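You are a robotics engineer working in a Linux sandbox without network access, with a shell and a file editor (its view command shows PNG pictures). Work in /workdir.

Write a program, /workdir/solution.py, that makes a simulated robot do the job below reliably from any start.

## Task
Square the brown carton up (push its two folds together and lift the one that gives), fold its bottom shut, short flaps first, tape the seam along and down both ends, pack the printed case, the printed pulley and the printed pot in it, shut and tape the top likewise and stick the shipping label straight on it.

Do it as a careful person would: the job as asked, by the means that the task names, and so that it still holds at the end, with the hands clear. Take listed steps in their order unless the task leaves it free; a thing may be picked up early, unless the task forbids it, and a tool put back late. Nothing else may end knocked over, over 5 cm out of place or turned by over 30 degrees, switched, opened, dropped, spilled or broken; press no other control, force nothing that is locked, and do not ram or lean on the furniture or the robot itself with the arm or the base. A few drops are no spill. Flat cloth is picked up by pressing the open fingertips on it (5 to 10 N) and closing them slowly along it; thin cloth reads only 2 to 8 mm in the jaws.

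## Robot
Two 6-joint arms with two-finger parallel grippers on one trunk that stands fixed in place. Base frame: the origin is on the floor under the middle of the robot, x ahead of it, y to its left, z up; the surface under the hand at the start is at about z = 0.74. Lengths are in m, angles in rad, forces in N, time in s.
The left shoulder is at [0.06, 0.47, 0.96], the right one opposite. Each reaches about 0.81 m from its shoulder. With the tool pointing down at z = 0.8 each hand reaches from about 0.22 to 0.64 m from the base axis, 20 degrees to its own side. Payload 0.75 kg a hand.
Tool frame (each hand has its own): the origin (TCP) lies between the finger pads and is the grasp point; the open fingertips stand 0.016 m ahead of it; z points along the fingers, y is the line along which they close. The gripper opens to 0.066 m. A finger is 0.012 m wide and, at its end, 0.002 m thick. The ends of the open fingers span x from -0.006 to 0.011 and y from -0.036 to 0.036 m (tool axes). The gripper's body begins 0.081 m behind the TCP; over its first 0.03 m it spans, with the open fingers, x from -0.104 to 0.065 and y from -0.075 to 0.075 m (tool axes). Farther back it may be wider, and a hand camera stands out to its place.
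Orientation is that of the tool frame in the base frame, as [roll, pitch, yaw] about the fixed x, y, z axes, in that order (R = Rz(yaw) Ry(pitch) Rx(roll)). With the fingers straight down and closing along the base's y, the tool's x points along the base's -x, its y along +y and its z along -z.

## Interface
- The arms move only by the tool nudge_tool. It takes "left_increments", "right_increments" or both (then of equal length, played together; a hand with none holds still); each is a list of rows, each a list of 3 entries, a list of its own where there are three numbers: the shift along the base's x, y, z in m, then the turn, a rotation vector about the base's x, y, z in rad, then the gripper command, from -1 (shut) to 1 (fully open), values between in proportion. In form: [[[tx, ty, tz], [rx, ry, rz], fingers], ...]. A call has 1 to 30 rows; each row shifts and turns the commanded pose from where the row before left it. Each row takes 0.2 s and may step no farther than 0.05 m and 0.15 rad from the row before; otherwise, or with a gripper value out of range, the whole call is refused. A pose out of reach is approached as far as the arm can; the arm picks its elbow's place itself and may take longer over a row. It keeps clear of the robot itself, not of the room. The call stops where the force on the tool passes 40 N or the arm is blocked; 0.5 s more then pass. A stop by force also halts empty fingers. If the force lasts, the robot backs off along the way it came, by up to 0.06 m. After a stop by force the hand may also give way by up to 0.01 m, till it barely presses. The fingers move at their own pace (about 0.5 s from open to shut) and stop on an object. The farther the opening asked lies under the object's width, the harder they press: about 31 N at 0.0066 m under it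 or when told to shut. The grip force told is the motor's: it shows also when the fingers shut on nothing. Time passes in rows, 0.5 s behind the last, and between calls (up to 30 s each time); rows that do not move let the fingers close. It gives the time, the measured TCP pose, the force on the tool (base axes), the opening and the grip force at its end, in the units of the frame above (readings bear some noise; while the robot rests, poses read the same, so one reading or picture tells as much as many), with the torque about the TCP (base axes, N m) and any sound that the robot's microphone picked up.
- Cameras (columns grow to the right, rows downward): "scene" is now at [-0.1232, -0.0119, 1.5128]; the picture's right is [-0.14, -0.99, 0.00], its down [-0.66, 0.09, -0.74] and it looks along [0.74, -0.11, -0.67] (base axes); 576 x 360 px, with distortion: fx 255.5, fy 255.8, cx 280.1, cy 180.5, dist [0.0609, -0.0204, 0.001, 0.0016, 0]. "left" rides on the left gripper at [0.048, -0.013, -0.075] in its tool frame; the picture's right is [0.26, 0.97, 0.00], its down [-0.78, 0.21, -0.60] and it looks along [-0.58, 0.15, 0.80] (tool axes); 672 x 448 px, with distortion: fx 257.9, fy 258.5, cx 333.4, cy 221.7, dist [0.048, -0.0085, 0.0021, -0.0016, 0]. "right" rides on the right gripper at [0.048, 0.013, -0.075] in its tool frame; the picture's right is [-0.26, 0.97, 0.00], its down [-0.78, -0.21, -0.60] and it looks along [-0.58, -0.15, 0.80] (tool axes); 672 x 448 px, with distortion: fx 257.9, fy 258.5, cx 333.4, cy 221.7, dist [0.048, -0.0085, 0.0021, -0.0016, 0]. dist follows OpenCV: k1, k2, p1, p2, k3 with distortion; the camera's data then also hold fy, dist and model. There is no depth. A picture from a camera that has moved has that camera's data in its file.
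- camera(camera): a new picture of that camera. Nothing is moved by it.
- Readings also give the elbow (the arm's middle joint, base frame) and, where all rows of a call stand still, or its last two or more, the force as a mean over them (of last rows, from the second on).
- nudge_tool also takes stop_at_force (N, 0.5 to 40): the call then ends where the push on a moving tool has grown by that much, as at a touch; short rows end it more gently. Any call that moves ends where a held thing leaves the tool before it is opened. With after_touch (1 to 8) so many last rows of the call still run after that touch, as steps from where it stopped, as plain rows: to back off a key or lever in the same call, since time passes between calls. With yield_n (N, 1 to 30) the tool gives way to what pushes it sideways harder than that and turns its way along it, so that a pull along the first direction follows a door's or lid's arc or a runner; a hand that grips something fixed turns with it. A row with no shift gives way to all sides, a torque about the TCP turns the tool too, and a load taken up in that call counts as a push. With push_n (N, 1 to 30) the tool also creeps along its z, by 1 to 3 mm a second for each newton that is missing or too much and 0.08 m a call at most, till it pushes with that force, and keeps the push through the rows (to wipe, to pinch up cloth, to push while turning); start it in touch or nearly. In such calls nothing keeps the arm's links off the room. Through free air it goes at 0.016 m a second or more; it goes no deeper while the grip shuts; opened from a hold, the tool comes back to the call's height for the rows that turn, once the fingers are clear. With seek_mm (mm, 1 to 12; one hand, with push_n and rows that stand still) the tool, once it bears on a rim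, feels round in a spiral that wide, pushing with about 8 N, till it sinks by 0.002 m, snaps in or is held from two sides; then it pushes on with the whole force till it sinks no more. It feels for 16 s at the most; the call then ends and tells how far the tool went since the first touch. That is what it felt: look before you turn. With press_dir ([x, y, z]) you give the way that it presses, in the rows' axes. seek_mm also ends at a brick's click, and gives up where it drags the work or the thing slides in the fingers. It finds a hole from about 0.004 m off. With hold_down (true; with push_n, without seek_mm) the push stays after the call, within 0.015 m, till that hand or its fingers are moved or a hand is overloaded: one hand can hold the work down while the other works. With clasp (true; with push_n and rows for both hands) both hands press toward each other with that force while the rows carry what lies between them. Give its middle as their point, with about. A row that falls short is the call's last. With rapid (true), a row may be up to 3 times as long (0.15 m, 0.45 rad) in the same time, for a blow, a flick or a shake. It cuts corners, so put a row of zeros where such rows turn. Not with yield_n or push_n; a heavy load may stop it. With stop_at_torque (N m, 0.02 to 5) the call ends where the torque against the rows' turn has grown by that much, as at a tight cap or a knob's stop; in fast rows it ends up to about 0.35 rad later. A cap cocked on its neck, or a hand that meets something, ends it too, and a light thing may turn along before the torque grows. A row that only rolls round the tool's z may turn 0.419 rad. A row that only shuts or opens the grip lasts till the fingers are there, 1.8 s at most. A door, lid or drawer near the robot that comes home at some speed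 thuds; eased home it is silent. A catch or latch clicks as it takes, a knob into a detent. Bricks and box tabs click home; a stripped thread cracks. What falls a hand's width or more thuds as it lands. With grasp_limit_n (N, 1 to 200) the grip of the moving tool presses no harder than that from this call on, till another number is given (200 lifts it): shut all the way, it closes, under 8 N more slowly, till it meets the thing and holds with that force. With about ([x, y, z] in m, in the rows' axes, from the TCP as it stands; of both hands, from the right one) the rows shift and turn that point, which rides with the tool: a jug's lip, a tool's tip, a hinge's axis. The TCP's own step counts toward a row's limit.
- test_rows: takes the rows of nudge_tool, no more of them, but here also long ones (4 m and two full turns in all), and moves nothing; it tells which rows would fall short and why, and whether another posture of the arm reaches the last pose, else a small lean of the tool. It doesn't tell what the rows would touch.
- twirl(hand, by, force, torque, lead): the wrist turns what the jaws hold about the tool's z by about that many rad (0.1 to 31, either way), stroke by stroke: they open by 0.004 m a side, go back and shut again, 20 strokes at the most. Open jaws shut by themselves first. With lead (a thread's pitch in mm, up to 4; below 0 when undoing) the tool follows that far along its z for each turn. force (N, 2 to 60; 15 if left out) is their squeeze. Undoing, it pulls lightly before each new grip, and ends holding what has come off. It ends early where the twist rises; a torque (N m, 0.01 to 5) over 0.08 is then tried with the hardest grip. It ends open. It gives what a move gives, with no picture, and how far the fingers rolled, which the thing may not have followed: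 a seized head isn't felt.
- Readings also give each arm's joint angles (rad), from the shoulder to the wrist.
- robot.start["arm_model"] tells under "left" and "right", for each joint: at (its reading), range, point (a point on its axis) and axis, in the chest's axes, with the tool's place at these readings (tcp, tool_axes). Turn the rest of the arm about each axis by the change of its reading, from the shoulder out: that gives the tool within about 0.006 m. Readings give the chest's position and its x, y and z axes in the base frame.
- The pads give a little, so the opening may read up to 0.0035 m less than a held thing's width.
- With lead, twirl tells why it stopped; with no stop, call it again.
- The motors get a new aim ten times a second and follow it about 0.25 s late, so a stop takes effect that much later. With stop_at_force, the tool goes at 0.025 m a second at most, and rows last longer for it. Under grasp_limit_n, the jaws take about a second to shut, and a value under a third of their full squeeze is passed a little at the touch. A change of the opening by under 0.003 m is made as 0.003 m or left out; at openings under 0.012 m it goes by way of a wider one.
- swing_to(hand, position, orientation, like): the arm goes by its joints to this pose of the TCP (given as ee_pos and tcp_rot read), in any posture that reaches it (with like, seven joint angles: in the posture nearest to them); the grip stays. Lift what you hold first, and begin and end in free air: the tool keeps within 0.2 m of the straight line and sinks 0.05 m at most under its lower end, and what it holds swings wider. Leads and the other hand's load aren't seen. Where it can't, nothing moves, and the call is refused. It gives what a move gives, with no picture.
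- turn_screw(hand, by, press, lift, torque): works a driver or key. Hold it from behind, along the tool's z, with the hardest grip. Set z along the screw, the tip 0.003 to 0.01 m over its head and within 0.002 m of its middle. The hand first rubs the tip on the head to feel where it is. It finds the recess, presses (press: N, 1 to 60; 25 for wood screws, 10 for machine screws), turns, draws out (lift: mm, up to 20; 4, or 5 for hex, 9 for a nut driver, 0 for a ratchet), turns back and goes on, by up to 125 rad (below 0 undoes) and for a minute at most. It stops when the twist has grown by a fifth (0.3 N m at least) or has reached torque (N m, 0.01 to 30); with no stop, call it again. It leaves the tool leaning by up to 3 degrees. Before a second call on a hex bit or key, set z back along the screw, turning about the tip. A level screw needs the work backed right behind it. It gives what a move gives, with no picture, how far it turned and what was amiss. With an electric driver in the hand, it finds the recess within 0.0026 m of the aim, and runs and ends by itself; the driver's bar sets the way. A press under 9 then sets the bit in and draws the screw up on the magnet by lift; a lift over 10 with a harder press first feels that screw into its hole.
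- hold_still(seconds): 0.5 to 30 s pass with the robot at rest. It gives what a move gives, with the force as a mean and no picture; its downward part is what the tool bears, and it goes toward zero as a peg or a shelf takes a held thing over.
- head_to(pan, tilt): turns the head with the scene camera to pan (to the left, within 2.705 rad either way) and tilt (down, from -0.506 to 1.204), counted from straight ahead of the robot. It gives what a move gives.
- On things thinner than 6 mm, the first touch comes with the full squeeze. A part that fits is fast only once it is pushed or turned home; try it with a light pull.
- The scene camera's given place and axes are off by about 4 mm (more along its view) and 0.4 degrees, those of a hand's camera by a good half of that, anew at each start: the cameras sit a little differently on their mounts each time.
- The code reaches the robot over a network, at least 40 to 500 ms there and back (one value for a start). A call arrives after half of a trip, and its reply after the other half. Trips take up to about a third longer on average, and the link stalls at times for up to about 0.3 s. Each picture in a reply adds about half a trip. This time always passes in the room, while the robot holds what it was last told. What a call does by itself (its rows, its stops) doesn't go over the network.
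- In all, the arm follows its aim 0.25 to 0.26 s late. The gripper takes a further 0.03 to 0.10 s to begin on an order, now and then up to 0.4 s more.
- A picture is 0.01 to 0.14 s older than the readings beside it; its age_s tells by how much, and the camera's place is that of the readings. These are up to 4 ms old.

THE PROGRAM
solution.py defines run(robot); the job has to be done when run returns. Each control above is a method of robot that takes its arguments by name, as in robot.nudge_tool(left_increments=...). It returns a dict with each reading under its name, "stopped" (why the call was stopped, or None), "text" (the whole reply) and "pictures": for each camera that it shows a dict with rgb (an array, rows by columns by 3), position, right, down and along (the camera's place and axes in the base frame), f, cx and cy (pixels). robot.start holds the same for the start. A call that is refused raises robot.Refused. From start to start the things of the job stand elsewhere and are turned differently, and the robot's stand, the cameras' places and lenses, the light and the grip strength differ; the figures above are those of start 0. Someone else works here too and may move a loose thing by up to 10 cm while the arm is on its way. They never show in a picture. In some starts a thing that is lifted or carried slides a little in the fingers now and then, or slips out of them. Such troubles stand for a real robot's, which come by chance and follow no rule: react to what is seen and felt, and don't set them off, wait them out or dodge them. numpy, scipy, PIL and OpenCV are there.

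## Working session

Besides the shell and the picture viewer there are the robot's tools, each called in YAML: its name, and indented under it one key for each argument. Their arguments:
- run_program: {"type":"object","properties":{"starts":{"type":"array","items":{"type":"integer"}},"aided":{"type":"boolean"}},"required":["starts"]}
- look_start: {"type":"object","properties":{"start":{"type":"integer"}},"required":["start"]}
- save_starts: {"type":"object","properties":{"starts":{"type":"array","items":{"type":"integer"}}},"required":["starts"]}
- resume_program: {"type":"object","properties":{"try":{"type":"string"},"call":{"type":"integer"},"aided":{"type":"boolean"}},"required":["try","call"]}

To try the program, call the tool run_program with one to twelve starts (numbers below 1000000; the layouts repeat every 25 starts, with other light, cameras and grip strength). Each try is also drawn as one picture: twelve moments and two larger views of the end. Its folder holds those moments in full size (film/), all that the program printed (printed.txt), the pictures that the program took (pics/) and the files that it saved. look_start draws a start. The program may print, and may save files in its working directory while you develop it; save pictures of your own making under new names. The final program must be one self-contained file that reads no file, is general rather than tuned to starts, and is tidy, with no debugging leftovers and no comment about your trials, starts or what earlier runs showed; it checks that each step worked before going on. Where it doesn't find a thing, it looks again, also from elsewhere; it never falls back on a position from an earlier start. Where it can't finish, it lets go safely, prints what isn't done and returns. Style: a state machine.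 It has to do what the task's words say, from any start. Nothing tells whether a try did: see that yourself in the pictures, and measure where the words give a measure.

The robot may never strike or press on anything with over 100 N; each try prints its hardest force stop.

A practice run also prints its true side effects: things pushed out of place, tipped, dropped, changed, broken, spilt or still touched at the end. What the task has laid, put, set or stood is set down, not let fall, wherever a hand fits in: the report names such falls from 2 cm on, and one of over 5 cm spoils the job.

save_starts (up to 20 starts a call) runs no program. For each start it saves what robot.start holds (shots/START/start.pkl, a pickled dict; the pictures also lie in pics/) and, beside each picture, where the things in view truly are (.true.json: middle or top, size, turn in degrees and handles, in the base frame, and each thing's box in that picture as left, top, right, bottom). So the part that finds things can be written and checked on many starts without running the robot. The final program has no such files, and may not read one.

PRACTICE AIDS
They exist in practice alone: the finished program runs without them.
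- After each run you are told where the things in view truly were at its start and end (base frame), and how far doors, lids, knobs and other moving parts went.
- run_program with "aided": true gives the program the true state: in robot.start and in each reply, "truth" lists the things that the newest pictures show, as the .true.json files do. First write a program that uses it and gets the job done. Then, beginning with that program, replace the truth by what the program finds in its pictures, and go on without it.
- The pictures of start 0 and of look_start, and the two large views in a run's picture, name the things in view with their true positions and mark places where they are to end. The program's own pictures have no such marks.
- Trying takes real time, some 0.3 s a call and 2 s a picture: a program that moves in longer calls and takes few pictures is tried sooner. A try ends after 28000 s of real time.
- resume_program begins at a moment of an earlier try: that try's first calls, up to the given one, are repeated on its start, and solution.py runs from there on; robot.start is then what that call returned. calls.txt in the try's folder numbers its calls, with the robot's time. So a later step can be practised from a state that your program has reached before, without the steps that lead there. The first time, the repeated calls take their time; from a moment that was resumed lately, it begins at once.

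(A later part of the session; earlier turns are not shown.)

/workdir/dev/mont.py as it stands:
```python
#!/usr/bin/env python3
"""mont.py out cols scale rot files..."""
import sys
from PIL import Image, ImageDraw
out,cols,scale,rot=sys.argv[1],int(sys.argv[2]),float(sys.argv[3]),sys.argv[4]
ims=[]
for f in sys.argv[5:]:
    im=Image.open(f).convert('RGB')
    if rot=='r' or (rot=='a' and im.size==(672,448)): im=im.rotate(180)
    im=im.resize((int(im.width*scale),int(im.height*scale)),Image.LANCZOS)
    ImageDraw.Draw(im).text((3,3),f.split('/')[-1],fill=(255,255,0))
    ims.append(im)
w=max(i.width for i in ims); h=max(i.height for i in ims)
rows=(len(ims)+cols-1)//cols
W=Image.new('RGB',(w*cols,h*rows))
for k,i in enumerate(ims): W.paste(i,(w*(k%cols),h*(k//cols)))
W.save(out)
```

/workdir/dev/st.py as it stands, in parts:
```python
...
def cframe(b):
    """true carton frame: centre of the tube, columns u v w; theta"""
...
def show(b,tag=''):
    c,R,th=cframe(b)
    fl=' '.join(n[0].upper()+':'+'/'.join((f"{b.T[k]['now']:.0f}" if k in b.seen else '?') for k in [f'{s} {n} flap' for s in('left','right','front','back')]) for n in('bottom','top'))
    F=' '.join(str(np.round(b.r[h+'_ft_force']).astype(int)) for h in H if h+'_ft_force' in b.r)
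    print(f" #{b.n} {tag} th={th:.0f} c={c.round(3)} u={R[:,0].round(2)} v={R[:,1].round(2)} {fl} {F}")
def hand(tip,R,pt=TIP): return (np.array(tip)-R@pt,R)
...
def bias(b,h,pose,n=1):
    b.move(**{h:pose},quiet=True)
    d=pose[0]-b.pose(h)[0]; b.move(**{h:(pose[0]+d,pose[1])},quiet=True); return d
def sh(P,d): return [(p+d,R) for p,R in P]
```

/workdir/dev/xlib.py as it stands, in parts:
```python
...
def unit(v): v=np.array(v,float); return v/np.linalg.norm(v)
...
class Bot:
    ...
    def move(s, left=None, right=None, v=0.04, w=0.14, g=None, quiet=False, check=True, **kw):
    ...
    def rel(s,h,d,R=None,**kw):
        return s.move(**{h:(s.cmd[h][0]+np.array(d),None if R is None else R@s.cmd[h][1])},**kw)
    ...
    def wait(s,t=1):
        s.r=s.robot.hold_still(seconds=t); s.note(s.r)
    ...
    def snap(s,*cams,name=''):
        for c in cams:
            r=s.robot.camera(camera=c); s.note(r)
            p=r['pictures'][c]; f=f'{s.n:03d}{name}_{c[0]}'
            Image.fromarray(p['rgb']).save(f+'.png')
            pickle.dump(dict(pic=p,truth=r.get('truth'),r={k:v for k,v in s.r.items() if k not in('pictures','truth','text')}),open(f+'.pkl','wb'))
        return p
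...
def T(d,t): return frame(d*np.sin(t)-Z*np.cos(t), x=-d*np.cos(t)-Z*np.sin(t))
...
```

```bash
cd /workdir; for k in 019 020 029 031 032; do echo "== $k"; cat runs/${k}_start26/solution.py; cut -c1-170 runs/${k}_start26/printed.txt | tail -22; done
```

```text
== 019
exec(open('/workdir/dev/xlib.py').read())
def run(robot):
    b=Bot(robot); k=variant(3)
    tl,tr,follow=[(11,11,1),(22,48,0),(22,11,2)][k]; print('variant',tl,tr)
    b.head(-0.1,0.85)
    c=A(*b.T['brown carton']['centre']); c[2]=0.74; a=rad(b.T['brown carton']['yaw'])
    u=A(np.cos(a),np.sin(a),0); v=np.cross(Z,u)
    b.v.update(c=c,u=u,v=v)
    def th(): 
        C=b.T['brown carton']; print(f" #{b.n} th={b.T['left wall']['now']} tilt={C['tilt']} FL={np.round(b.r['left_ft_force'])} FR={np.round(b.r['right_ft_force'])}"); return b.T['left wall']['now']>8
    RL=T(u,rad(tl)); RR=T(-u,rad(tr)); tip=A(0.0,0,0.016)
    L0=c-0.11*u; R0=c+0.26*u
    b.go(left=(L0-0.02*u-RL@tip+0.06*Z,RL), right=(R0+0.02*u-RR@tip+0.06*Z,RR),quiet=True)
    b.move(left=(L0-0.02*u-RL@tip+0.015*Z,RL), right=(R0+0.02*u-RR@tip+0.015*Z,RR),quiet=True)
    b.raw(left_increments=rows([0,0,0],8),right_increments=rows([0,0,0],8),push_n=3,press_dir=[0,0,-1])
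    b.raw(left_increments=rows(0.03*u,6),right_increments=rows(-0.03*u,6),push_n=3,press_dir=[0,0,-1]); th()
    PL=b.pose('left')[0]+RL@tip; PR=b.pose('right')[0]+RR@tip
    b.cmd['left']=(b.pose('left')[0]+0.008*u-0.004*Z,RL); b.cmd['right']=(b.pose('right')[0]-0.008*u-0.004*Z,RR)
    def at(beta,sq):
        be=rad(beta); d=u*np.cos(be)+Z*np.sin(be)
        Rl=T(u,rad(tl+(beta if follow==1 else 0))); Rr=T(-u,rad(tr-(beta if follow else 0)))
        L=np.linalg.norm(PR-PL)
        return dict(left=(PL+sq*d*A(1,1,0)-0.004*Z-Rl@tip,Rl),right=(PL+(L-sq)*d+(PR[2]-PL[2])*Z+(0.01*Z if beta else 0)-Rr@tip,Rr))
    for beta in (6,18,30):
        for sq in (0.012,0.02,0.028,0.036):
            r=b.move(**at(beta,sq),v=0.008,quiet=True)
            if th(): b.snap('left','right','scene'); return
            if r['stopped']:
                for h in H: b.cmd[h]=b.pose(h)
                break
    b.snap('left','right','scene')
variant 22 48
 #5 th=2.0 tilt=0 FL=[-13.  17.  12.] FR=[-4. -8.  3.]
 #6 th=2.0 tilt=5 FL=[-14.  19.  11.] FR=[ -1. -10.  -6.]
 #7 th=12.8 tilt=1 FL=[-16.  26.  16.] FR=[ -0. -13.  -5.]
== 020
exec(open('/workdir/dev/xlib.py').read())
def run(robot):
    b=Bot(robot,('019_start26',10)); u=b.v['u']
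    def th(tag=''): 
        C=b.T['brown carton']; print(f" #{b.n} {tag} th={b.T['left wall']['now']} c={C['centre']} tilt={C['tilt']} FL={np.round(b.r.get('left_ft_force',0))} FR={np.round(b.r.get('right_ft_force',0))}")
    c=A(*b.T['brown carton']['centre']); Hn=c+0.11*u; tip=A(0,0,0.016)
    RR=b.cmd['right'][1]
    def arc(angs):
        return [(Hn+0.152*(np.cos(rad(a))*u+np.sin(rad(a))*Z)+0.008*Z*(1 if up else -0.5)-0.005*u-RR@tip,RR) for a in angs]
    up=True
    b.move(left=(b.cmd['left'][0]-0.012*u,None),right=arc([25]),v=0.01); th()
    for hold in (0,0,25):
        up=True
        for a in ([35,45,55],[65,75],[85,92]):
            b.move(right=arc(a),v=0.015,quiet=True); th()
        if hold: b.wait(hold); th('held')
        else: b.snap('right','scene')
        up=False
        b.move(right=arc([85,75,65,55,45]),v=0.015,quiet=True); th()
        b.move(right=arc([40,35,30]),v=0.015,quiet=True); th('released')
#11 l [0.457 0.101 0.76 ] e[4. 5. 4.] a[-0.  2.  3.] F[13.  0.  8.] w0.065 0.1
#11 r [ 0.468 -0.28   0.816] e[  4. -14.  -9.] a[-0.  3. -1.] F[ 2. -9. -4.] w0.0661 0.1
 #11  th=21.1 c=[0.456, -0.011, 0.742] tilt=1 FL=[13.  0.  8.] FR=[ 2. -9. -4.]
 #12  th=53.9 c=[0.457, -0.011, 0.742] tilt=0 FL=[ 4. 10. 14.] FR=[-2. -8.  1.]
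 #13  th=71.5 c=[0.459, -0.014, 0.742] tilt=0 FL=[ 3. 11. 11.] FR=[ -5. -17.  -0.]
 #14  th=89.6 c=[0.461, -0.016, 0.742] tilt=0 FL=[-0. 16. 14.] FR=[ -8. -17.   3.]
 #17  th=90.1 c=[0.455, -0.024, 0.742] tilt=0 FL=[-0.  6. 10.] FR=[ 1. -0.  4.]
 #18 released th=90.1 c=[0.455, -0.024, 0.742] tilt=0 FL=[-0.  5. 11.] FR=[ 2. -0.  3.]
 #19  th=90.1 c=[0.455, -0.025, 0.742] tilt=0 FL=[-1.  6. 12.] FR=[ 0.  0. -5.]
 #20  th=90.1 c=[0.455, -0.025, 0.742] tilt=0 FL=[ 1.  5. 11.] FR=[-1. -1. -5.]
 #21  th=95.0 c=[0.458, -0.025, 0.743] tilt=1 FL=[-1. 12. 10.] FR=[-11. -18.   4.]
 #24  th=93.9 c=[0.458, -0.025, 0.742] tilt=0 FL=[ 0.  7. 10.] FR=[2. 2. 3.]
 #25 released th=93.9 c=[0.458, -0.026, 0.742] tilt=0 FL=[-0.  5. 11.] FR=[2. 0. 3.]
 #26  th=93.9 c=[0.458, -0.026, 0.742] tilt=0 FL=[ 1.  4. 11.] FR=[-0. -1. -5.]
 #27  th=93.9 c=[0.457, -0.026, 0.742] tilt=0 FL=[ 0.  5. 11.] FR=[-1. -2. -4.]
 #28  th=95.2 c=[0.458, -0.026, 0.742] tilt=1 FL=[-1. 11. 12.] FR=[-11. -19.   4.]
 #29 held th=96.2 c=[0.459, -0.026, 0.742] tilt=1 FL=[-0. 14. 12.] FR=[ -4. -14.   6.]
 #30  th=94.1 c=[0.458, -0.026, 0.742] tilt=0 FL=[ 2.  4. 10.] FR=[1. 1. 2.]
 #31 released th=93.9 c=[0.458, -0.026, 0.742] tilt=0 FL=[ 2.  4. 10.] FR=[2. 0. 4.]
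== 029
exec(open('/workdir/dev/st.py').read())
def run(robot):
    b=Bot(robot,('025_start26',54))
    b.move(left=(b.cmd['left'][0]+A(0,0.02,0.08),None),right=(b.cmd['right'][0]+A(-0.08,-0.04,0.06),None),g={'left':0.5,'right':0.5},quiet=True)
    b.snap('scene'); show(b)
    c,R,th=cframe(b); u=unit(R[:,0]*A(1,1,0)); R=np.column_stack([u,np.cross(Z,u),Z]); c[2]=0.8185
    psi=rad(25); be=rad(40); at=(0.003,0.0); S={'left':-1,'right':1}
    def P(c,R,gap): return {h:flip(clasp_pose(c,R,S[h],psi,be,at,gap)) for h in H}
    c1=A(0.41,-0.03,0.90); u1=-Y; R1=np.column_stack([u1,X,Z])
    W=[P(c+0.04*Z,R,0.05),P(c,R,0)]+[P(c1,rot(u1,-rad(10*k))@R1,0) for k in range(10)]
    enter(b,**{h:[x[h] for x in W] for h in H}); print(wr(b,'left'),wr(b,'right'))
    b.move(**P(c,R,0.02),v=0.015); show(b)
    for gap in (0,-0.01,-0.016):
        b.move(**P(c,R,gap),v=0.01,quiet=True); show(b,gap)
    b.snap('scene')
    b.move(**P(c*A(1,1,0)+0.87*Z,R,gap),v=0.015,quiet=True); show(b,'up')
    for ks in ((1,2,3),(4,5,6),(7,8,9)):
        W=[P(c1,rot(u1,-rad(10*k))@R1,gap) for k in ks]
        b.move(**{h:[x[h] for x in W] for h in H},v=0.015,w=0.08,quiet=True); show(b,ks)
    b.snap('scene')
    R1=rot(u1,-rad(90))@R1; c1[2]=0.866
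    b.move(**P(c1,R1,gap),v=0.01); show(b,'down')
    b.move(**P(c1,R1,0.03),v=0.01,quiet=True); show(b,'open')
    b.move(**P(c1+0.1*Z,R1,0.07),quiet=True); b.snap('scene'); show(b)
 #56  th=83 c=[ 0.455 -0.031  0.819] u=[ 0.12 -0.99 -0.  ] v=[ 0.99  0.12 -0.  ] B:-0/44/?/-4 T:0/14/?/0 [-1 -1 -6] [14  2  0]
lq[0.6 0.4 2.1 2.  0.5 0.2] rq[0.2 0.5 1.9 1.5 0.9 0.3]
#59 l [0.432 0.118 0.824] e[-6. -2.  3.] a[1. 0. 1.] F[-5.  6.  4.] w0.0501 0.1
#59 r [ 0.486 -0.199  0.831] e[ 11. -18.  10.] a[ 3. -3. -2.] F[-8. -4.  4.] w0.0493 0.1
 #59  th=83 c=[ 0.455 -0.031  0.818] u=[ 0.12 -0.99 -0.  ] v=[ 0.99  0.12 -0.  ] B:-0/44/0/-4 T:0/14/1/0 [-5  6  4] [-8 -4  4]
 #60 0 th=82 c=[ 0.456 -0.034  0.818] u=[ 0.13 -0.99  0.  ] v=[ 0.99  0.13 -0.  ] B:-0/44/0/-4 T:0/14/1/0 [-6  8  5] [-7 -5  4]
 #61 -0.01 th=79 c=[ 0.457 -0.038  0.83 ] u=[ 0.16 -0.98  0.1 ] v=[0.99 0.16 0.  ] B:-0/44/0/-7 T:0/14/1/-0 [-7 12  5] [ -6 -11   3]
 #62 -0.016 th=72 c=[ 0.456 -0.04   0.844] u=[ 0.14 -0.96  0.24] v=[ 0.99  0.15 -0.  ] B:-0/45/0/-15 T:0/14/1/-2 [-8 15  4] [ -7 -13   3]
 #64 up th=71 c=[ 0.455 -0.037  0.849] u=[ 0.14 -0.95  0.28] v=[ 0.99  0.14 -0.  ] B:-0/45/?/-16 T:0/14/1/-2 [-1  8 -5] [ 0 -7 -7]
 #65 (1, 2, 3) th=67 c=[0.435 0.007 0.813] u=[ 0.11 -0.99 -0.  ] v=[0.99 0.11 0.  ] B:-0/28/0/-10 T:0/12/?/-2 [-9  6  1] [-9 -3  2]
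 #66 (4, 5, 6) th=67 c=[0.435 0.006 0.813] u=[ 0.11 -0.99 -0.  ] v=[0.99 0.11 0.  ] B:-0/28/0/-10 T:0/12/?/-2 [-9  5  4] [-10  -3   1]
 #67 (7, 8, 9) th=64 c=[0.426 0.01  0.811] u=[ 0.16 -0.99 -0.  ] v=[ 0.99  0.16 -0.  ] B:-0/28/?/-12 T:0/12/1/-3 [-8  4  6] [-12  -2   2]
#69 l [0.408 0.079 0.872] e[-5. -6.  7.] a[ 1. -0. -1.] F[-4.  1.  5.] w0.0498 0.1
#69 r [ 0.425 -0.161  0.874] e[ 12. -15.   9.] a[-2. -4. -2.] F[-7. -3.  3.] w0.0493 0.1
 #69 down th=42 c=[0.42  0.032 0.794] u=[ 0.16 -0.99 -0.  ] v=[ 0.99  0.16 -0.  ] B:-0/15/?/-10 T:0/8/1/-4 [-4  1  5] [-7 -3  3]
 #70 open th=34 c=[0.418 0.074 0.786] u=[ 0.15 -0.99 -0.  ] v=[0.99 0.15 0.  ] B:-0/13/0/-10 T:0/?/1/-4 [11 -6 -6] [ 9  3 -6]
 #72  th=36 c=[0.418 0.075 0.788] u=[ 0.15 -0.99 -0.  ] v=[0.99 0.15 0.  ] B:-0/12/0/-9 T:0/?/1/-4 [10 -4 -3] [ 1  0 -5]
== 031
exec(open('/workdir/dev/st.py').read()); exec(open('/tmp/p.py').read())
def run(robot):
    b=Bot(robot,('020_start26',18))
    b.rel('left',-0.004*Z,quiet=True); b.rel('right',0.03*Z,quiet=True); b.snap('scene'); show(b)
    c,R,th=cframe(b); u,v,w=R.T
    p0=arc(c,R,[0],off=0.04)[0]
    enter(b,right=[(p0[0]+0.08*Z+0.03*u,p0[1])]+arc(c,R,range(0,171,20)),g={'right':-1}); print(wr(b,'right'))
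    b.settle(right=p0,n=1)
    dz=b.cmd['right'][0]-p0[0]
    def go(an): b.move(right=[(p+dz,R_) for p,R_ in arc(c,R,an)],v=0.012,quiet=True); show(b,an)
    for an in ((0,30,60),(80,100),(115,),(130,),(145,),(160,),(175,)): go(an)
    b.snap('scene','right')
    for an in ((150,120,100),(80,60),(30,0)): go(an)
    b.wait(10); show(b)
 #21  th=90 c=[ 0.455 -0.024  0.819] u=[ 0.09 -1.   -0.  ] v=[1.   0.09 0.  ] B:-0/0/1/0 T:0/-0/0/0 [ 0  4 12] [ 4  2 -5]
rq[ 0.9  0.2  2.5 -2.2  0.6 -0.5]
#23 r [ 0.362 -0.192  0.795] e[-1. -5.  8.] a[-2.  1. -1.] F[-2. -4.  5.] w0.0 24.3
#24 r [ 0.364 -0.188  0.786] e[-0. -5.  7.] a[-2.  1. -1.] F[-2. -4.  6.] w0.0 24.8
 #25 (0, 30, 60) th=90 c=[ 0.456 -0.026  0.819] u=[ 0.1 -1.  -0. ] v=[ 1.   0.1 -0. ] B:-0/68/1/0 T:0/-0/0/0 [ 0  4 12] [-6 -7  5]
 #26 (80, 100) th=90 c=[ 0.457 -0.026  0.819] u=[ 0.11 -0.99 -0.  ] v=[ 0.99  0.11 -0.  ] B:-0/94/1/0 T:0/-0/0/0 [ 1  4 13] [-6 -8  4]
 #27 (115,) th=90 c=[ 0.457 -0.026  0.819] u=[ 0.11 -0.99 -0.  ] v=[ 0.99  0.11 -0.  ] B:-0/102/1/0 T:0/-0/0/0 [ 1  4 14] [-6 -6  3]
 #28 (130,) th=90 c=[ 0.457 -0.027  0.819] u=[ 0.11 -0.99 -0.  ] v=[ 0.99  0.11 -0.  ] B:-0/111/1/0 T:0/-0/0/0 [ 1  4 12] [-6 -7  4]
 #29 (145,) th=90 c=[ 0.458 -0.027  0.819] u=[ 0.12 -0.99 -0.  ] v=[0.99 0.12 0.  ] B:-0/120/1/0 T:0/-0/0/0 [ 1  4 12] [-7 -8  4]
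 #30 (160,) th=90 c=[ 0.458 -0.027  0.819] u=[ 0.12 -0.99  0.  ] v=[0.99 0.12 0.  ] B:-0/131/1/0 T:0/-0/0/0 [ 2  4 12] [-7 -7  5]
 #31 (175,) th=91 c=[ 0.46  -0.028  0.819] u=[ 0.14 -0.99 -0.  ] v=[0.99 0.14 0.  ] B:-0/139/1/0 T:0/-0/0/0 [ 3  3 12] [-8 -7  4]
 #34 (150, 120, 100) th=91 c=[ 0.46  -0.028  0.819] u=[ 0.14 -0.99  0.  ] v=[ 0.99  0.14 -0.  ] B:-0/93/1/0 T:0/?/0/0 [ 2  3 12] [ 4  8 -8]
 #35 (80, 60) th=91 c=[ 0.46  -0.028  0.819] u=[ 0.14 -0.99  0.  ] v=[ 0.99  0.14 -0.  ] B:-0/72/1/0 T:0/?/0/0 [ 1  4 13] [ 2  6 -8]
 #36 (30, 0) th=91 c=[ 0.46  -0.028  0.819] u=[ 0.14 -0.99  0.  ] v=[0.99 0.14 0.  ] B:-0/72/1/0 T:0/?/0/0 [ 2  4 13] [ 3  6 -8]
 #37  th=91 c=[ 0.459 -0.028  0.819] u=[ 0.14 -0.99 -0.  ] v=[0.99 0.14 0.  ] B:-0/72/1/0 T:0/?/0/0 [ 2  3 13] [ 1  3 -6]
== 032
exec(open('/workdir/dev/st.py').read()); exec(open('/tmp/p.py').read())
def run(robot):
    b=Bot(robot,('031_start26',37))
    c,R,th=b.v['cf']; u,v,w=R.T
    b.rel('right',0.06*u-0.03*v+0.04*Z,quiet=True); b.rel('right',0.12*Z,quiet=True)
    p0=arc(c,R,[0],off=0.03)[0]
    enter(b,right=[(p0[0]+0.03*Z,p0[1])]+arc(c,R,range(0,91,30))); print(wr(b,'right'))
    b.snap('scene')
    b.settle(right=p0,n=1)
    dz=b.cmd['right'][0]-p0[0]
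    def go(an): b.move(right=[(p+dz,R_) for p,R_ in arc(c,R,an)],v=0.012,quiet=True); show(b,an)
    for an in ((0,10),(20,),(30,),(45,),(60,),(75,),(90,),(100,)): go(an)
    b.snap('scene','right')
    for an in ((80,60),(40,20,0)): go(an)
    b.wait(10); show(b)
rq[ 1.2  0.3  1.5 -0.6  1.1  1.4]
#43 r [ 0.352 -0.062  0.948] e[-0. -0.  9.] a[ 1. -0.  1.] F[-0.  2.  3.] w0.0 25.0
#44 r [ 0.352 -0.062  0.939] e[-0. -0.  9.] a[ 1. -0.  1.] F[-0.  3.  5.] w0.0 25.0
 #45 (0, 10) th=91 c=[ 0.459 -0.029  0.818] u=[ 0.14 -0.99 -0.  ] v=[0.99 0.14 0.  ] B:-0/72/1/2 T:0/-0/0/0 [ 2  2 12] [-2  2  6]
 #46 (20,) th=91 c=[ 0.459 -0.029  0.818] u=[ 0.14 -0.99 -0.  ] v=[0.99 0.14 0.  ] B:-0/72/1/10 T:0/-0/0/0 [ 1  3 11] [-2  0  8]
 #47 (30,) th=92 c=[ 0.458 -0.028  0.818] u=[ 0.13 -0.99 -0.  ] v=[0.99 0.13 0.  ] B:-0/73/1/15 T:0/-0/0/0 [ 1  5 10] [-6 -4 12]
 #48 (45,) th=93 c=[ 0.459 -0.026  0.818] u=[ 0.13 -0.99  0.  ] v=[ 0.99  0.13 -0.  ] B:-0/73/-0/19 T:0/-0/0/0 [ 2  4 12] [-17 -15  21]
  STOP stopped in row 2 (right hand): the force on the tool passed its limit at 40 N (the readings are from after the stop); the commanded pose is now the measured one
 #49 (60,) th=92 c=[ 0.467 -0.021  0.818] u=[ 0.13 -0.99 -0.  ] v=[0.99 0.13 0.  ] B:-0/74/0/18 T:0/-0/1/0 [-3  1  1] [-1 -1  4]
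 #50 (75,) th=93 c=[ 0.489 -0.018  0.818] u=[ 0.1 -1.   0. ] v=[ 1.   0.1 -0. ] B:-0/73/-0/19 T:0/-0/1/0 [-2  4  0] [-14 -15  28]
 #51 (90,) th=93 c=[ 0.5   -0.014  0.818] u=[ 0.12 -0.99 -0.  ] v=[ 0.99  0.12 -0.  ] B:1/74/-0/20 T:0/-0/1/0 [-1  5  1] [-17 -16  30]
  STOP stopped in row 1 (right hand): the force on the tool passed its limit at 40 N (the readings are from after the stop); the commanded pose is now the measured one
 #52 (100,) th=92 c=[ 0.508 -0.011  0.818] u=[ 0.13 -0.99  0.  ] v=[0.99 0.13 0.  ] B:2/74/0/18 T:0/-0/1/0 [ 3 -2  2] [6 8 4]
 #55 (80, 60) th=92 c=[ 0.504 -0.014  0.821] u=[ 0.11 -0.99  0.  ] v=[0.99 0.11 0.04] B:2/74/2/18 T:0/?/1/0 [-6  5  5] [ 8  8 16]
 #56 (40, 20, 0) th=88 c=[ 0.509 -0.022  0.819] u=[ 0.13 -0.99 -0.  ] v=[0.99 0.13 0.  ] B:1/74/1/4 T:0/?/1/0 [-2  1  0] [ 1  0 -6]
 #57  th=88 c=[ 0.509 -0.022  0.819] u=[ 0.13 -0.99 -0.  ] v=[0.99 0.13 0.  ] B:1/74/1/4 T:0/?/1/0 [-1  0  1] [ 0  2 -4]
```

```bash
cd /workdir; cat > solution.py <<'E'
exec(open('/workdir/dev/st.py').read())
def run(robot):
    b=Bot(robot,('020_start26',18))
    b.rel('left',-0.004*Z,quiet=True); b.rel('right',0.05*Z,quiet=True); b.snap('scene'); show(b)
    c,R,th=cframe(b); u=unit(R[:,0]*A(1,1,0)); v=np.cross(Z,u)
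    Rt=T(-u,rad(25)); Hn=c*A(1,1,0)+0.7435*Z+0.085*u
    def arc(an,dz): return [hand(Hn+0.15*(np.cos(rad(a))*u+np.sin(rad(a))*Z)+(0.0035+dz)*Z,Rt) for a in an]
    b.go(right=arc([90],0.04)[0],quiet=True)
    d=bias(b,'right',arc([90],0.02)[0]); print(d)
    b.move(right=sh(arc([90],-0.010),d),v=0.01); show(b,'press')
    b.rel('left',-0.03*u+0.02*Z,quiet=True,v=0.01); show(b,'unhook')
    b.rel('left',-0.12*u+0.15*Z,quiet=True); show(b,'away')
    for an in ((95,100),(105,110),(120,130),(140,150),(160,170)):
        b.move(right=sh(arc(an,-0.010),d),v=0.012,quiet=True); show(b,an)
    b.snap('scene')
    for an in ((160,150,140,130),(120,110,100,90)):
        b.move(right=sh(arc(an,0.012),d),v=0.015,quiet=True); show(b,an)
    b.rel('right',0.05*Z,quiet=True); show(b); b.wait(10); b.snap('scene'); show(b)
E
```

```text
(no output)
```

resume_program:
  try: "runs/020_start26"
  call: 18
  aided: true

```text
start 26: the program ran to its end; ended at 61 s after 20 calls; force stops 1, the hardest at 40 N; side effects: none; picture: runs/034_start26/film.png
truly, at the start (base frame, m): brown carton middle [0.452, -0.015, 0.742], turned -88.0 degrees; printed case middle [0.542, 0.395, 0.763], turned -153.0 degrees; brown carton inside top [0.407, -0.016, 0.818], turned -88.0 degrees; printed pulley middle [0.576, 0.306, 0.764], turned -159.0 degrees; printed pot middle [0.609, 0.218, 0.769], turned -159.0 degrees; shipping label middle [0.654, -0.294, 0.815], turned -97.0 degrees; brown carton front bottom flap middle [0.363, -0.018, 0.742], turned to 0.0 degrees (shut 90.0, open 0.0); brown carton left bottom flap middle [0.366, 0.017, 0.748], turned to 0.0 degrees (shut 90.0, open 0.0); brown carton back bottom flap middle [0.368, -0.168, 0.751], turned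 to 0.0 degrees (shut 90.0, open 0.0); brown carton left wall middle [0.451, 0.02, 0.748], turned to 2.0 degrees (shut 90.0, open 0.0); brown carton back wall middle [0.457, -0.165, 0.751], turned to 178.0 degrees (shut 90.0, open 0.0); brown carton left top flap middle [0.535, 0.023, 0.748], turned to 0.0 degrees (shut 90.0, open 0.0); brown carton front top flap middle [0.541, -0.012, 0.742], turned to 0.0 degrees (shut 90.0, open 0.0); brown carton back top flap middle [0.546, -0.162, 0.751], turned to 0.0 degrees (shut 90.0, open 0.0); parts board middle [0.576, 0.306, 0.744], turned -159.0 degrees
truly, at the end (base frame, m): brown carton middle [0.452, -0.043, 0.742], turned -84.0 degrees; printed case middle [0.542, 0.395, 0.763], turned -153.0 degrees; printed pulley middle [0.576, 0.306, 0.764], turned -159.0 degrees; printed pot middle [0.609, 0.218, 0.769], turned -159.0 degrees; shipping label middle [0.654, -0.294, 0.815], turned -97.0 degrees; brown carton back wall middle [0.452, -0.041, 0.895], turned to 89.6 degrees (shut 90.0, open 0.0); brown carton back top flap middle [0.54, -0.032, 0.895], turned to 0.0 degrees (shut 90.0, open 0.0); brown carton back bottom flap middle [0.364, -0.05, 0.895], turned to 0.0 degrees (shut 90.0, open 0.0); brown carton right wall middle [0.463, -0.153, 0.819], turned to 90.4 degrees (shut 90.0, open 0.0); brown carton right top flap middle [0.548, -0.145, 0.819], turned to -0.0 degrees (shut 90.0, open 0.0); brown carton right bottom flap middle [0.379, -0.162, 0.819], turned to 0.0 degrees (shut 90.0, open 0.0); brown carton left wall middle [0.441, 0.069, 0.819], turned to 90.4 degrees (shut 90.0, open 0.0); brown carton left top flap middle [0.525, 0.078, 0.819], turned to 0.0 degrees (shut 90.0, open 0.0); brown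 carton left bottom flap middle [0.356, 0.061, 0.819], turned to -0.0 degrees (shut 90.0, open 0.0); parts board middle [0.576, 0.306, 0.744], turned -159.0 degrees; brown carton front top flap middle [0.54, -0.034, 0.742], turned to 0.8 degrees (shut 90.0, open 0.0)
truly, parts that move: brown carton front bottom flap turns from 90 (shut) to 0 (open) degrees: 0 at the start, 0 to 1.3 on the way, 1.3 at the end; brown carton left bottom flap turns from 90 (shut) to 0 (open) degrees: 0 at the start, 0 to 0 on the way, -0 at the end; brown carton back bottom flap turns from 90 (shut) to 0 (open) degrees: 0 at the start, 0 to 0 on the way, 0 at the end; brown carton left wall turns from 90 (shut) to 0 (open) degrees: 2 at the start, 2 to 135.1 on the way, 90.4 at the end; brown carton back wall turns from 90 (shut) to 0 (open) degrees: 178 at the start, 45 to 178 on the way, 89.6 at the end; brown carton left top flap turns from 90 (shut) to 0 (open) degrees: 0 at the start, 0 to 0 on the way, 0 at the end; brown carton front top flap turns from 90 (shut) to 0 (open) degrees: 0 at the start, 0 to 0.8 on the way, 0.8 at the end; brown carton back top flap turns from 90 (shut) to 0 (open) degrees: 0 at the start, 0 to 0 on the way, 0 at the end
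 #21  th=90 c=[ 0.455 -0.025  0.819] u=[ 0.09 -1.   -0.  ] v=[1.   0.09 0.  ] B:-0/0/1/0 T:0/-0/0/0 [ 0  4 12] [ 0  1 -5]
[-0.0029  0.0008 -0.0091]
#25 r [ 0.466 -0.11   0.92 ] e[ 6.  2. 26.] a[1. 0. 0.] F[ 1. -2. 20.] w0.065 0.0
 #25 press th=91 c=[ 0.456 -0.024  0.819] u=[ 0.09 -1.   -0.  ] v=[ 1.    0.09 -0.01] B:-0/0/1/0 T:0/-0/1/0 [ 0  7 12] [ 1 -2 20]
 #26 unhook th=94 c=[ 0.455 -0.02   0.818] u=[ 0.09 -1.    0.  ] v=[1.   0.09 0.  ] B:-0/0/1/0 T:0/-0/1/0 [  9 -10   1] [ 3  6 16]
 #27 away th=94 c=[ 0.455 -0.02   0.818] u=[ 0.09 -1.   -0.  ] v=[1.   0.09 0.  ] B:-0/0/1/0 T:0/-0/1/0 [10 -4 -1] [ 1  3 17]
 #28 (95, 100) th=103 c=[ 0.454 -0.009  0.816] u=[ 0.09 -1.    0.  ] v=[1.   0.09 0.  ] B:-0/0/1/0 T:0/-0/1/0 [ 8 -4 -2] [-7 -4 12]
 #29 (105, 110) th=114 c=[0.452 0.004 0.812] u=[ 0.09 -1.   -0.  ] v=[1.   0.09 0.  ] B:-0/0/1/0 T:0/-0/1/0 [ 9 -4 -3] [-6 -4 10]
 #30 (120, 130) th=135 c=[0.454 0.017 0.796] u=[ 0.09 -1.    0.  ] v=[1.   0.09 0.  ] B:-0/0/1/0 T:0/-0/1/0 [ 8 -3 -3] [-11 -13  10]
 #31 (140, 150) th=135 c=[0.46  0.053 0.796] u=[ 0.08 -1.    0.  ] v=[ 1.    0.08 -0.  ] B:-0/0/1/0 T:0/-0/1/0 [ 6 -4 -3] [-12 -22  27]
  STOP stopped in row 3 (right hand): the force on the tool passed its limit at 40 N (the readings are from after the stop); the commanded pose is now the measured one
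 #32 (160, 170) th=135 c=[0.461 0.063 0.797] u=[ 0.08 -1.    0.  ] v=[1.   0.08 0.01] B:-0/0/1/0 T:0/-0/1/0 [ 0  0 -1] [13 14  4]
 #34 (160, 150, 140, 130) th=135 c=[0.445 0.02  0.796] u=[ 0.11 -0.99  0.  ] v=[ 0.99  0.11 -0.  ] B:-0/0/1/0 T:0/-0/1/0 [ 0  0 -1] [12 12  0]
 #35 (120, 110, 100, 90) th=98 c=[ 0.451 -0.032  0.818] u=[ 0.1 -1.   0. ] v=[ 1.   0.1 -0. ] B:-0/0/1/0 T:0/-0/1/0 [0 0 0] [8 8 4]
 #36  th=91 c=[ 0.452 -0.041  0.819] u=[ 0.1  -0.99  0.  ] v=[0.99 0.1  0.  ] B:-0/0/1/0 T:0/-0/?/0 [ 0  0 -1] [ 0  0 -5]
 #38  th=90 c=[ 0.452 -0.042  0.819] u=[ 0.1  -0.99  0.  ] v=[ 0.99  0.1  -0.  ] B:-0/0/?/0 T:0/-0/1/0 [ 0  0 -1] [ 3  2 -2]
```

```bash
cd /workdir; cat dev/lay.py; ls /tmp/*.png | head -30; cat dev/vis0.py
```

```text
import json,glob,numpy as np,cv2
def load(k):
    T={}
    for f in glob.glob(f'/workdir/shots/{k}/pics/*.true.json'):
        d=json.load(open(f))
        for t in (d if isinstance(d,list) else d['things']): T[t['name']]=t
    return T
if __name__=='__main__':
    S=300; W=np.full((5*225,5*400,3),255,np.uint8)
    for k in range(25):
        T=load(k); ox,oy=(k%5)*400+200,(k//5)*225+270
        def px(p): return (int(ox-p[1]*S),int(oy-p[0]*S))
        def box(c,s,yaw,col):
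            a=np.radians(yaw); u=np.array([np.cos(a),np.sin(a)]); v=np.array([-u[1],u[0]])
            P=[np.array(c[:2])+i*u*s[0]/2+j*v*s[1]/2 for i,j in((1,1),(1,-1),(-1,-1),(-1,1))]
            cv2.polylines(W,[np.array([px(p) for p in P])],True,col,1); return u
        cv2.line(W,px((0.175,0.6)),px((0.175,-0.6)),(0,0,0)); cv2.line(W,px((0.175,0)),px((0.85,0)),(220,220,220))
        for x in (0.3,0.5,0.7): cv2.line(W,px((x,0.6)),px((x,-0.6)),(220,220,220))
        cv2.putText(W,str(k),(ox-190,oy-240),0,0.6,(0,0,0))
        for n,t in T.items():
            if n=='brown carton':
                u=box(t['centre'],t['size'],t['yaw'],(0,100,160)); box(np.array(t['centre'][:2])+0.075*u,(0.37,0.252),t['yaw'],(0,100,160))
            elif 'carton' not in n and 'size' in t and 'centre' in t:
                box(t['centre'],t['size'],t['yaw'],(0,0,255) if 'gun' in n else (255,0,0))
        print(k,[n for n in T if 'carton' not in n and 'printed' not in n and n not in('parts board','shipping label','label feeder')],end=';')
    cv2.imwrite('/tmp/a.png',W)
/tmp/a.png
/tmp/b.png
/tmp/c.png
/tmp/m.png
import cv2
class Cam:
    def __init__(s,p):
        s.rgb=p['rgb']; s.p=np.array(p['position'],float)
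        s.R=Rot.from_matrix(np.column_stack([p['right'],p['down'],p['along']])).as_matrix()
        s.Kmat=np.array([[p['f'],0,p['cx']],[0,p.get('fy',p['f']),p['cy']],[0,0,1.]]); s.dist=np.array(p.get('dist',np.zeros(5)),float)
        s.h,s.w=s.rgb.shape[:2]
        s.img=cv2.undistort(s.rgb,s.Kmat,s.dist)
    def proj(s,P,R=None,p=None):
        c=(np.asarray(P)-(s.p if p is None else p))@(s.R if R is None else R)
        return c[...,:2]/np.maximum(c[...,2:],1e-3)*[s.Kmat[0,0],s.Kmat[1,1]]+s.Kmat[:2,2]
    def ray(s,uv):
        d=(np.asarray(uv,float)-s.Kmat[:2,2])/[s.Kmat[0,0],s.Kmat[1,1]]
        return np.concatenate([d,np.ones(d.shape[:-1]+(1,))],-1)@s.R.T
    def onz(s,uv,z):
        d=s.ray(uv); return s.p+d*((z-s.p[2])/d[...,2:])
def ortho(cam,z,x0=0.2,x1=0.8,y0=-0.6,y1=0.6,res=0.001):
    xs=np.arange(x1,x0,-res); ys=np.arange(y1,y0,-res)
    P=np.stack(np.broadcast_arrays(xs[:,None],ys[None,:],z),-1)
    uv=cam.proj(P).astype(np.float32)
    return cv2.remap(cam.img,uv[...,0],uv[...,1],cv2.INTER_CUBIC)
```

```bash
cd /workdir; python3 dev/lay.py; python3 dev/mont.py /tmp/m.png 2 1.5 0 shots/2/pics/000_scene.png shots/7/pics/000_scene.png shots/12/pics/000_scene.png shots/19/pics/000_scene.png
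```

```text
0 [];1 [];2 ['red tape gun'];3 [];4 [];5 [];6 [];7 [];8 [];9 [];10 [];11 [];12 ['red tape gun'];13 [];14 ['red tape gun'];15 ['red tape gun'];16 [];17 [];18 [];19 ['red tape gun'];20 ['red tape gun'];21 [];22 [];23 ['red tape gun'];24 [];
```

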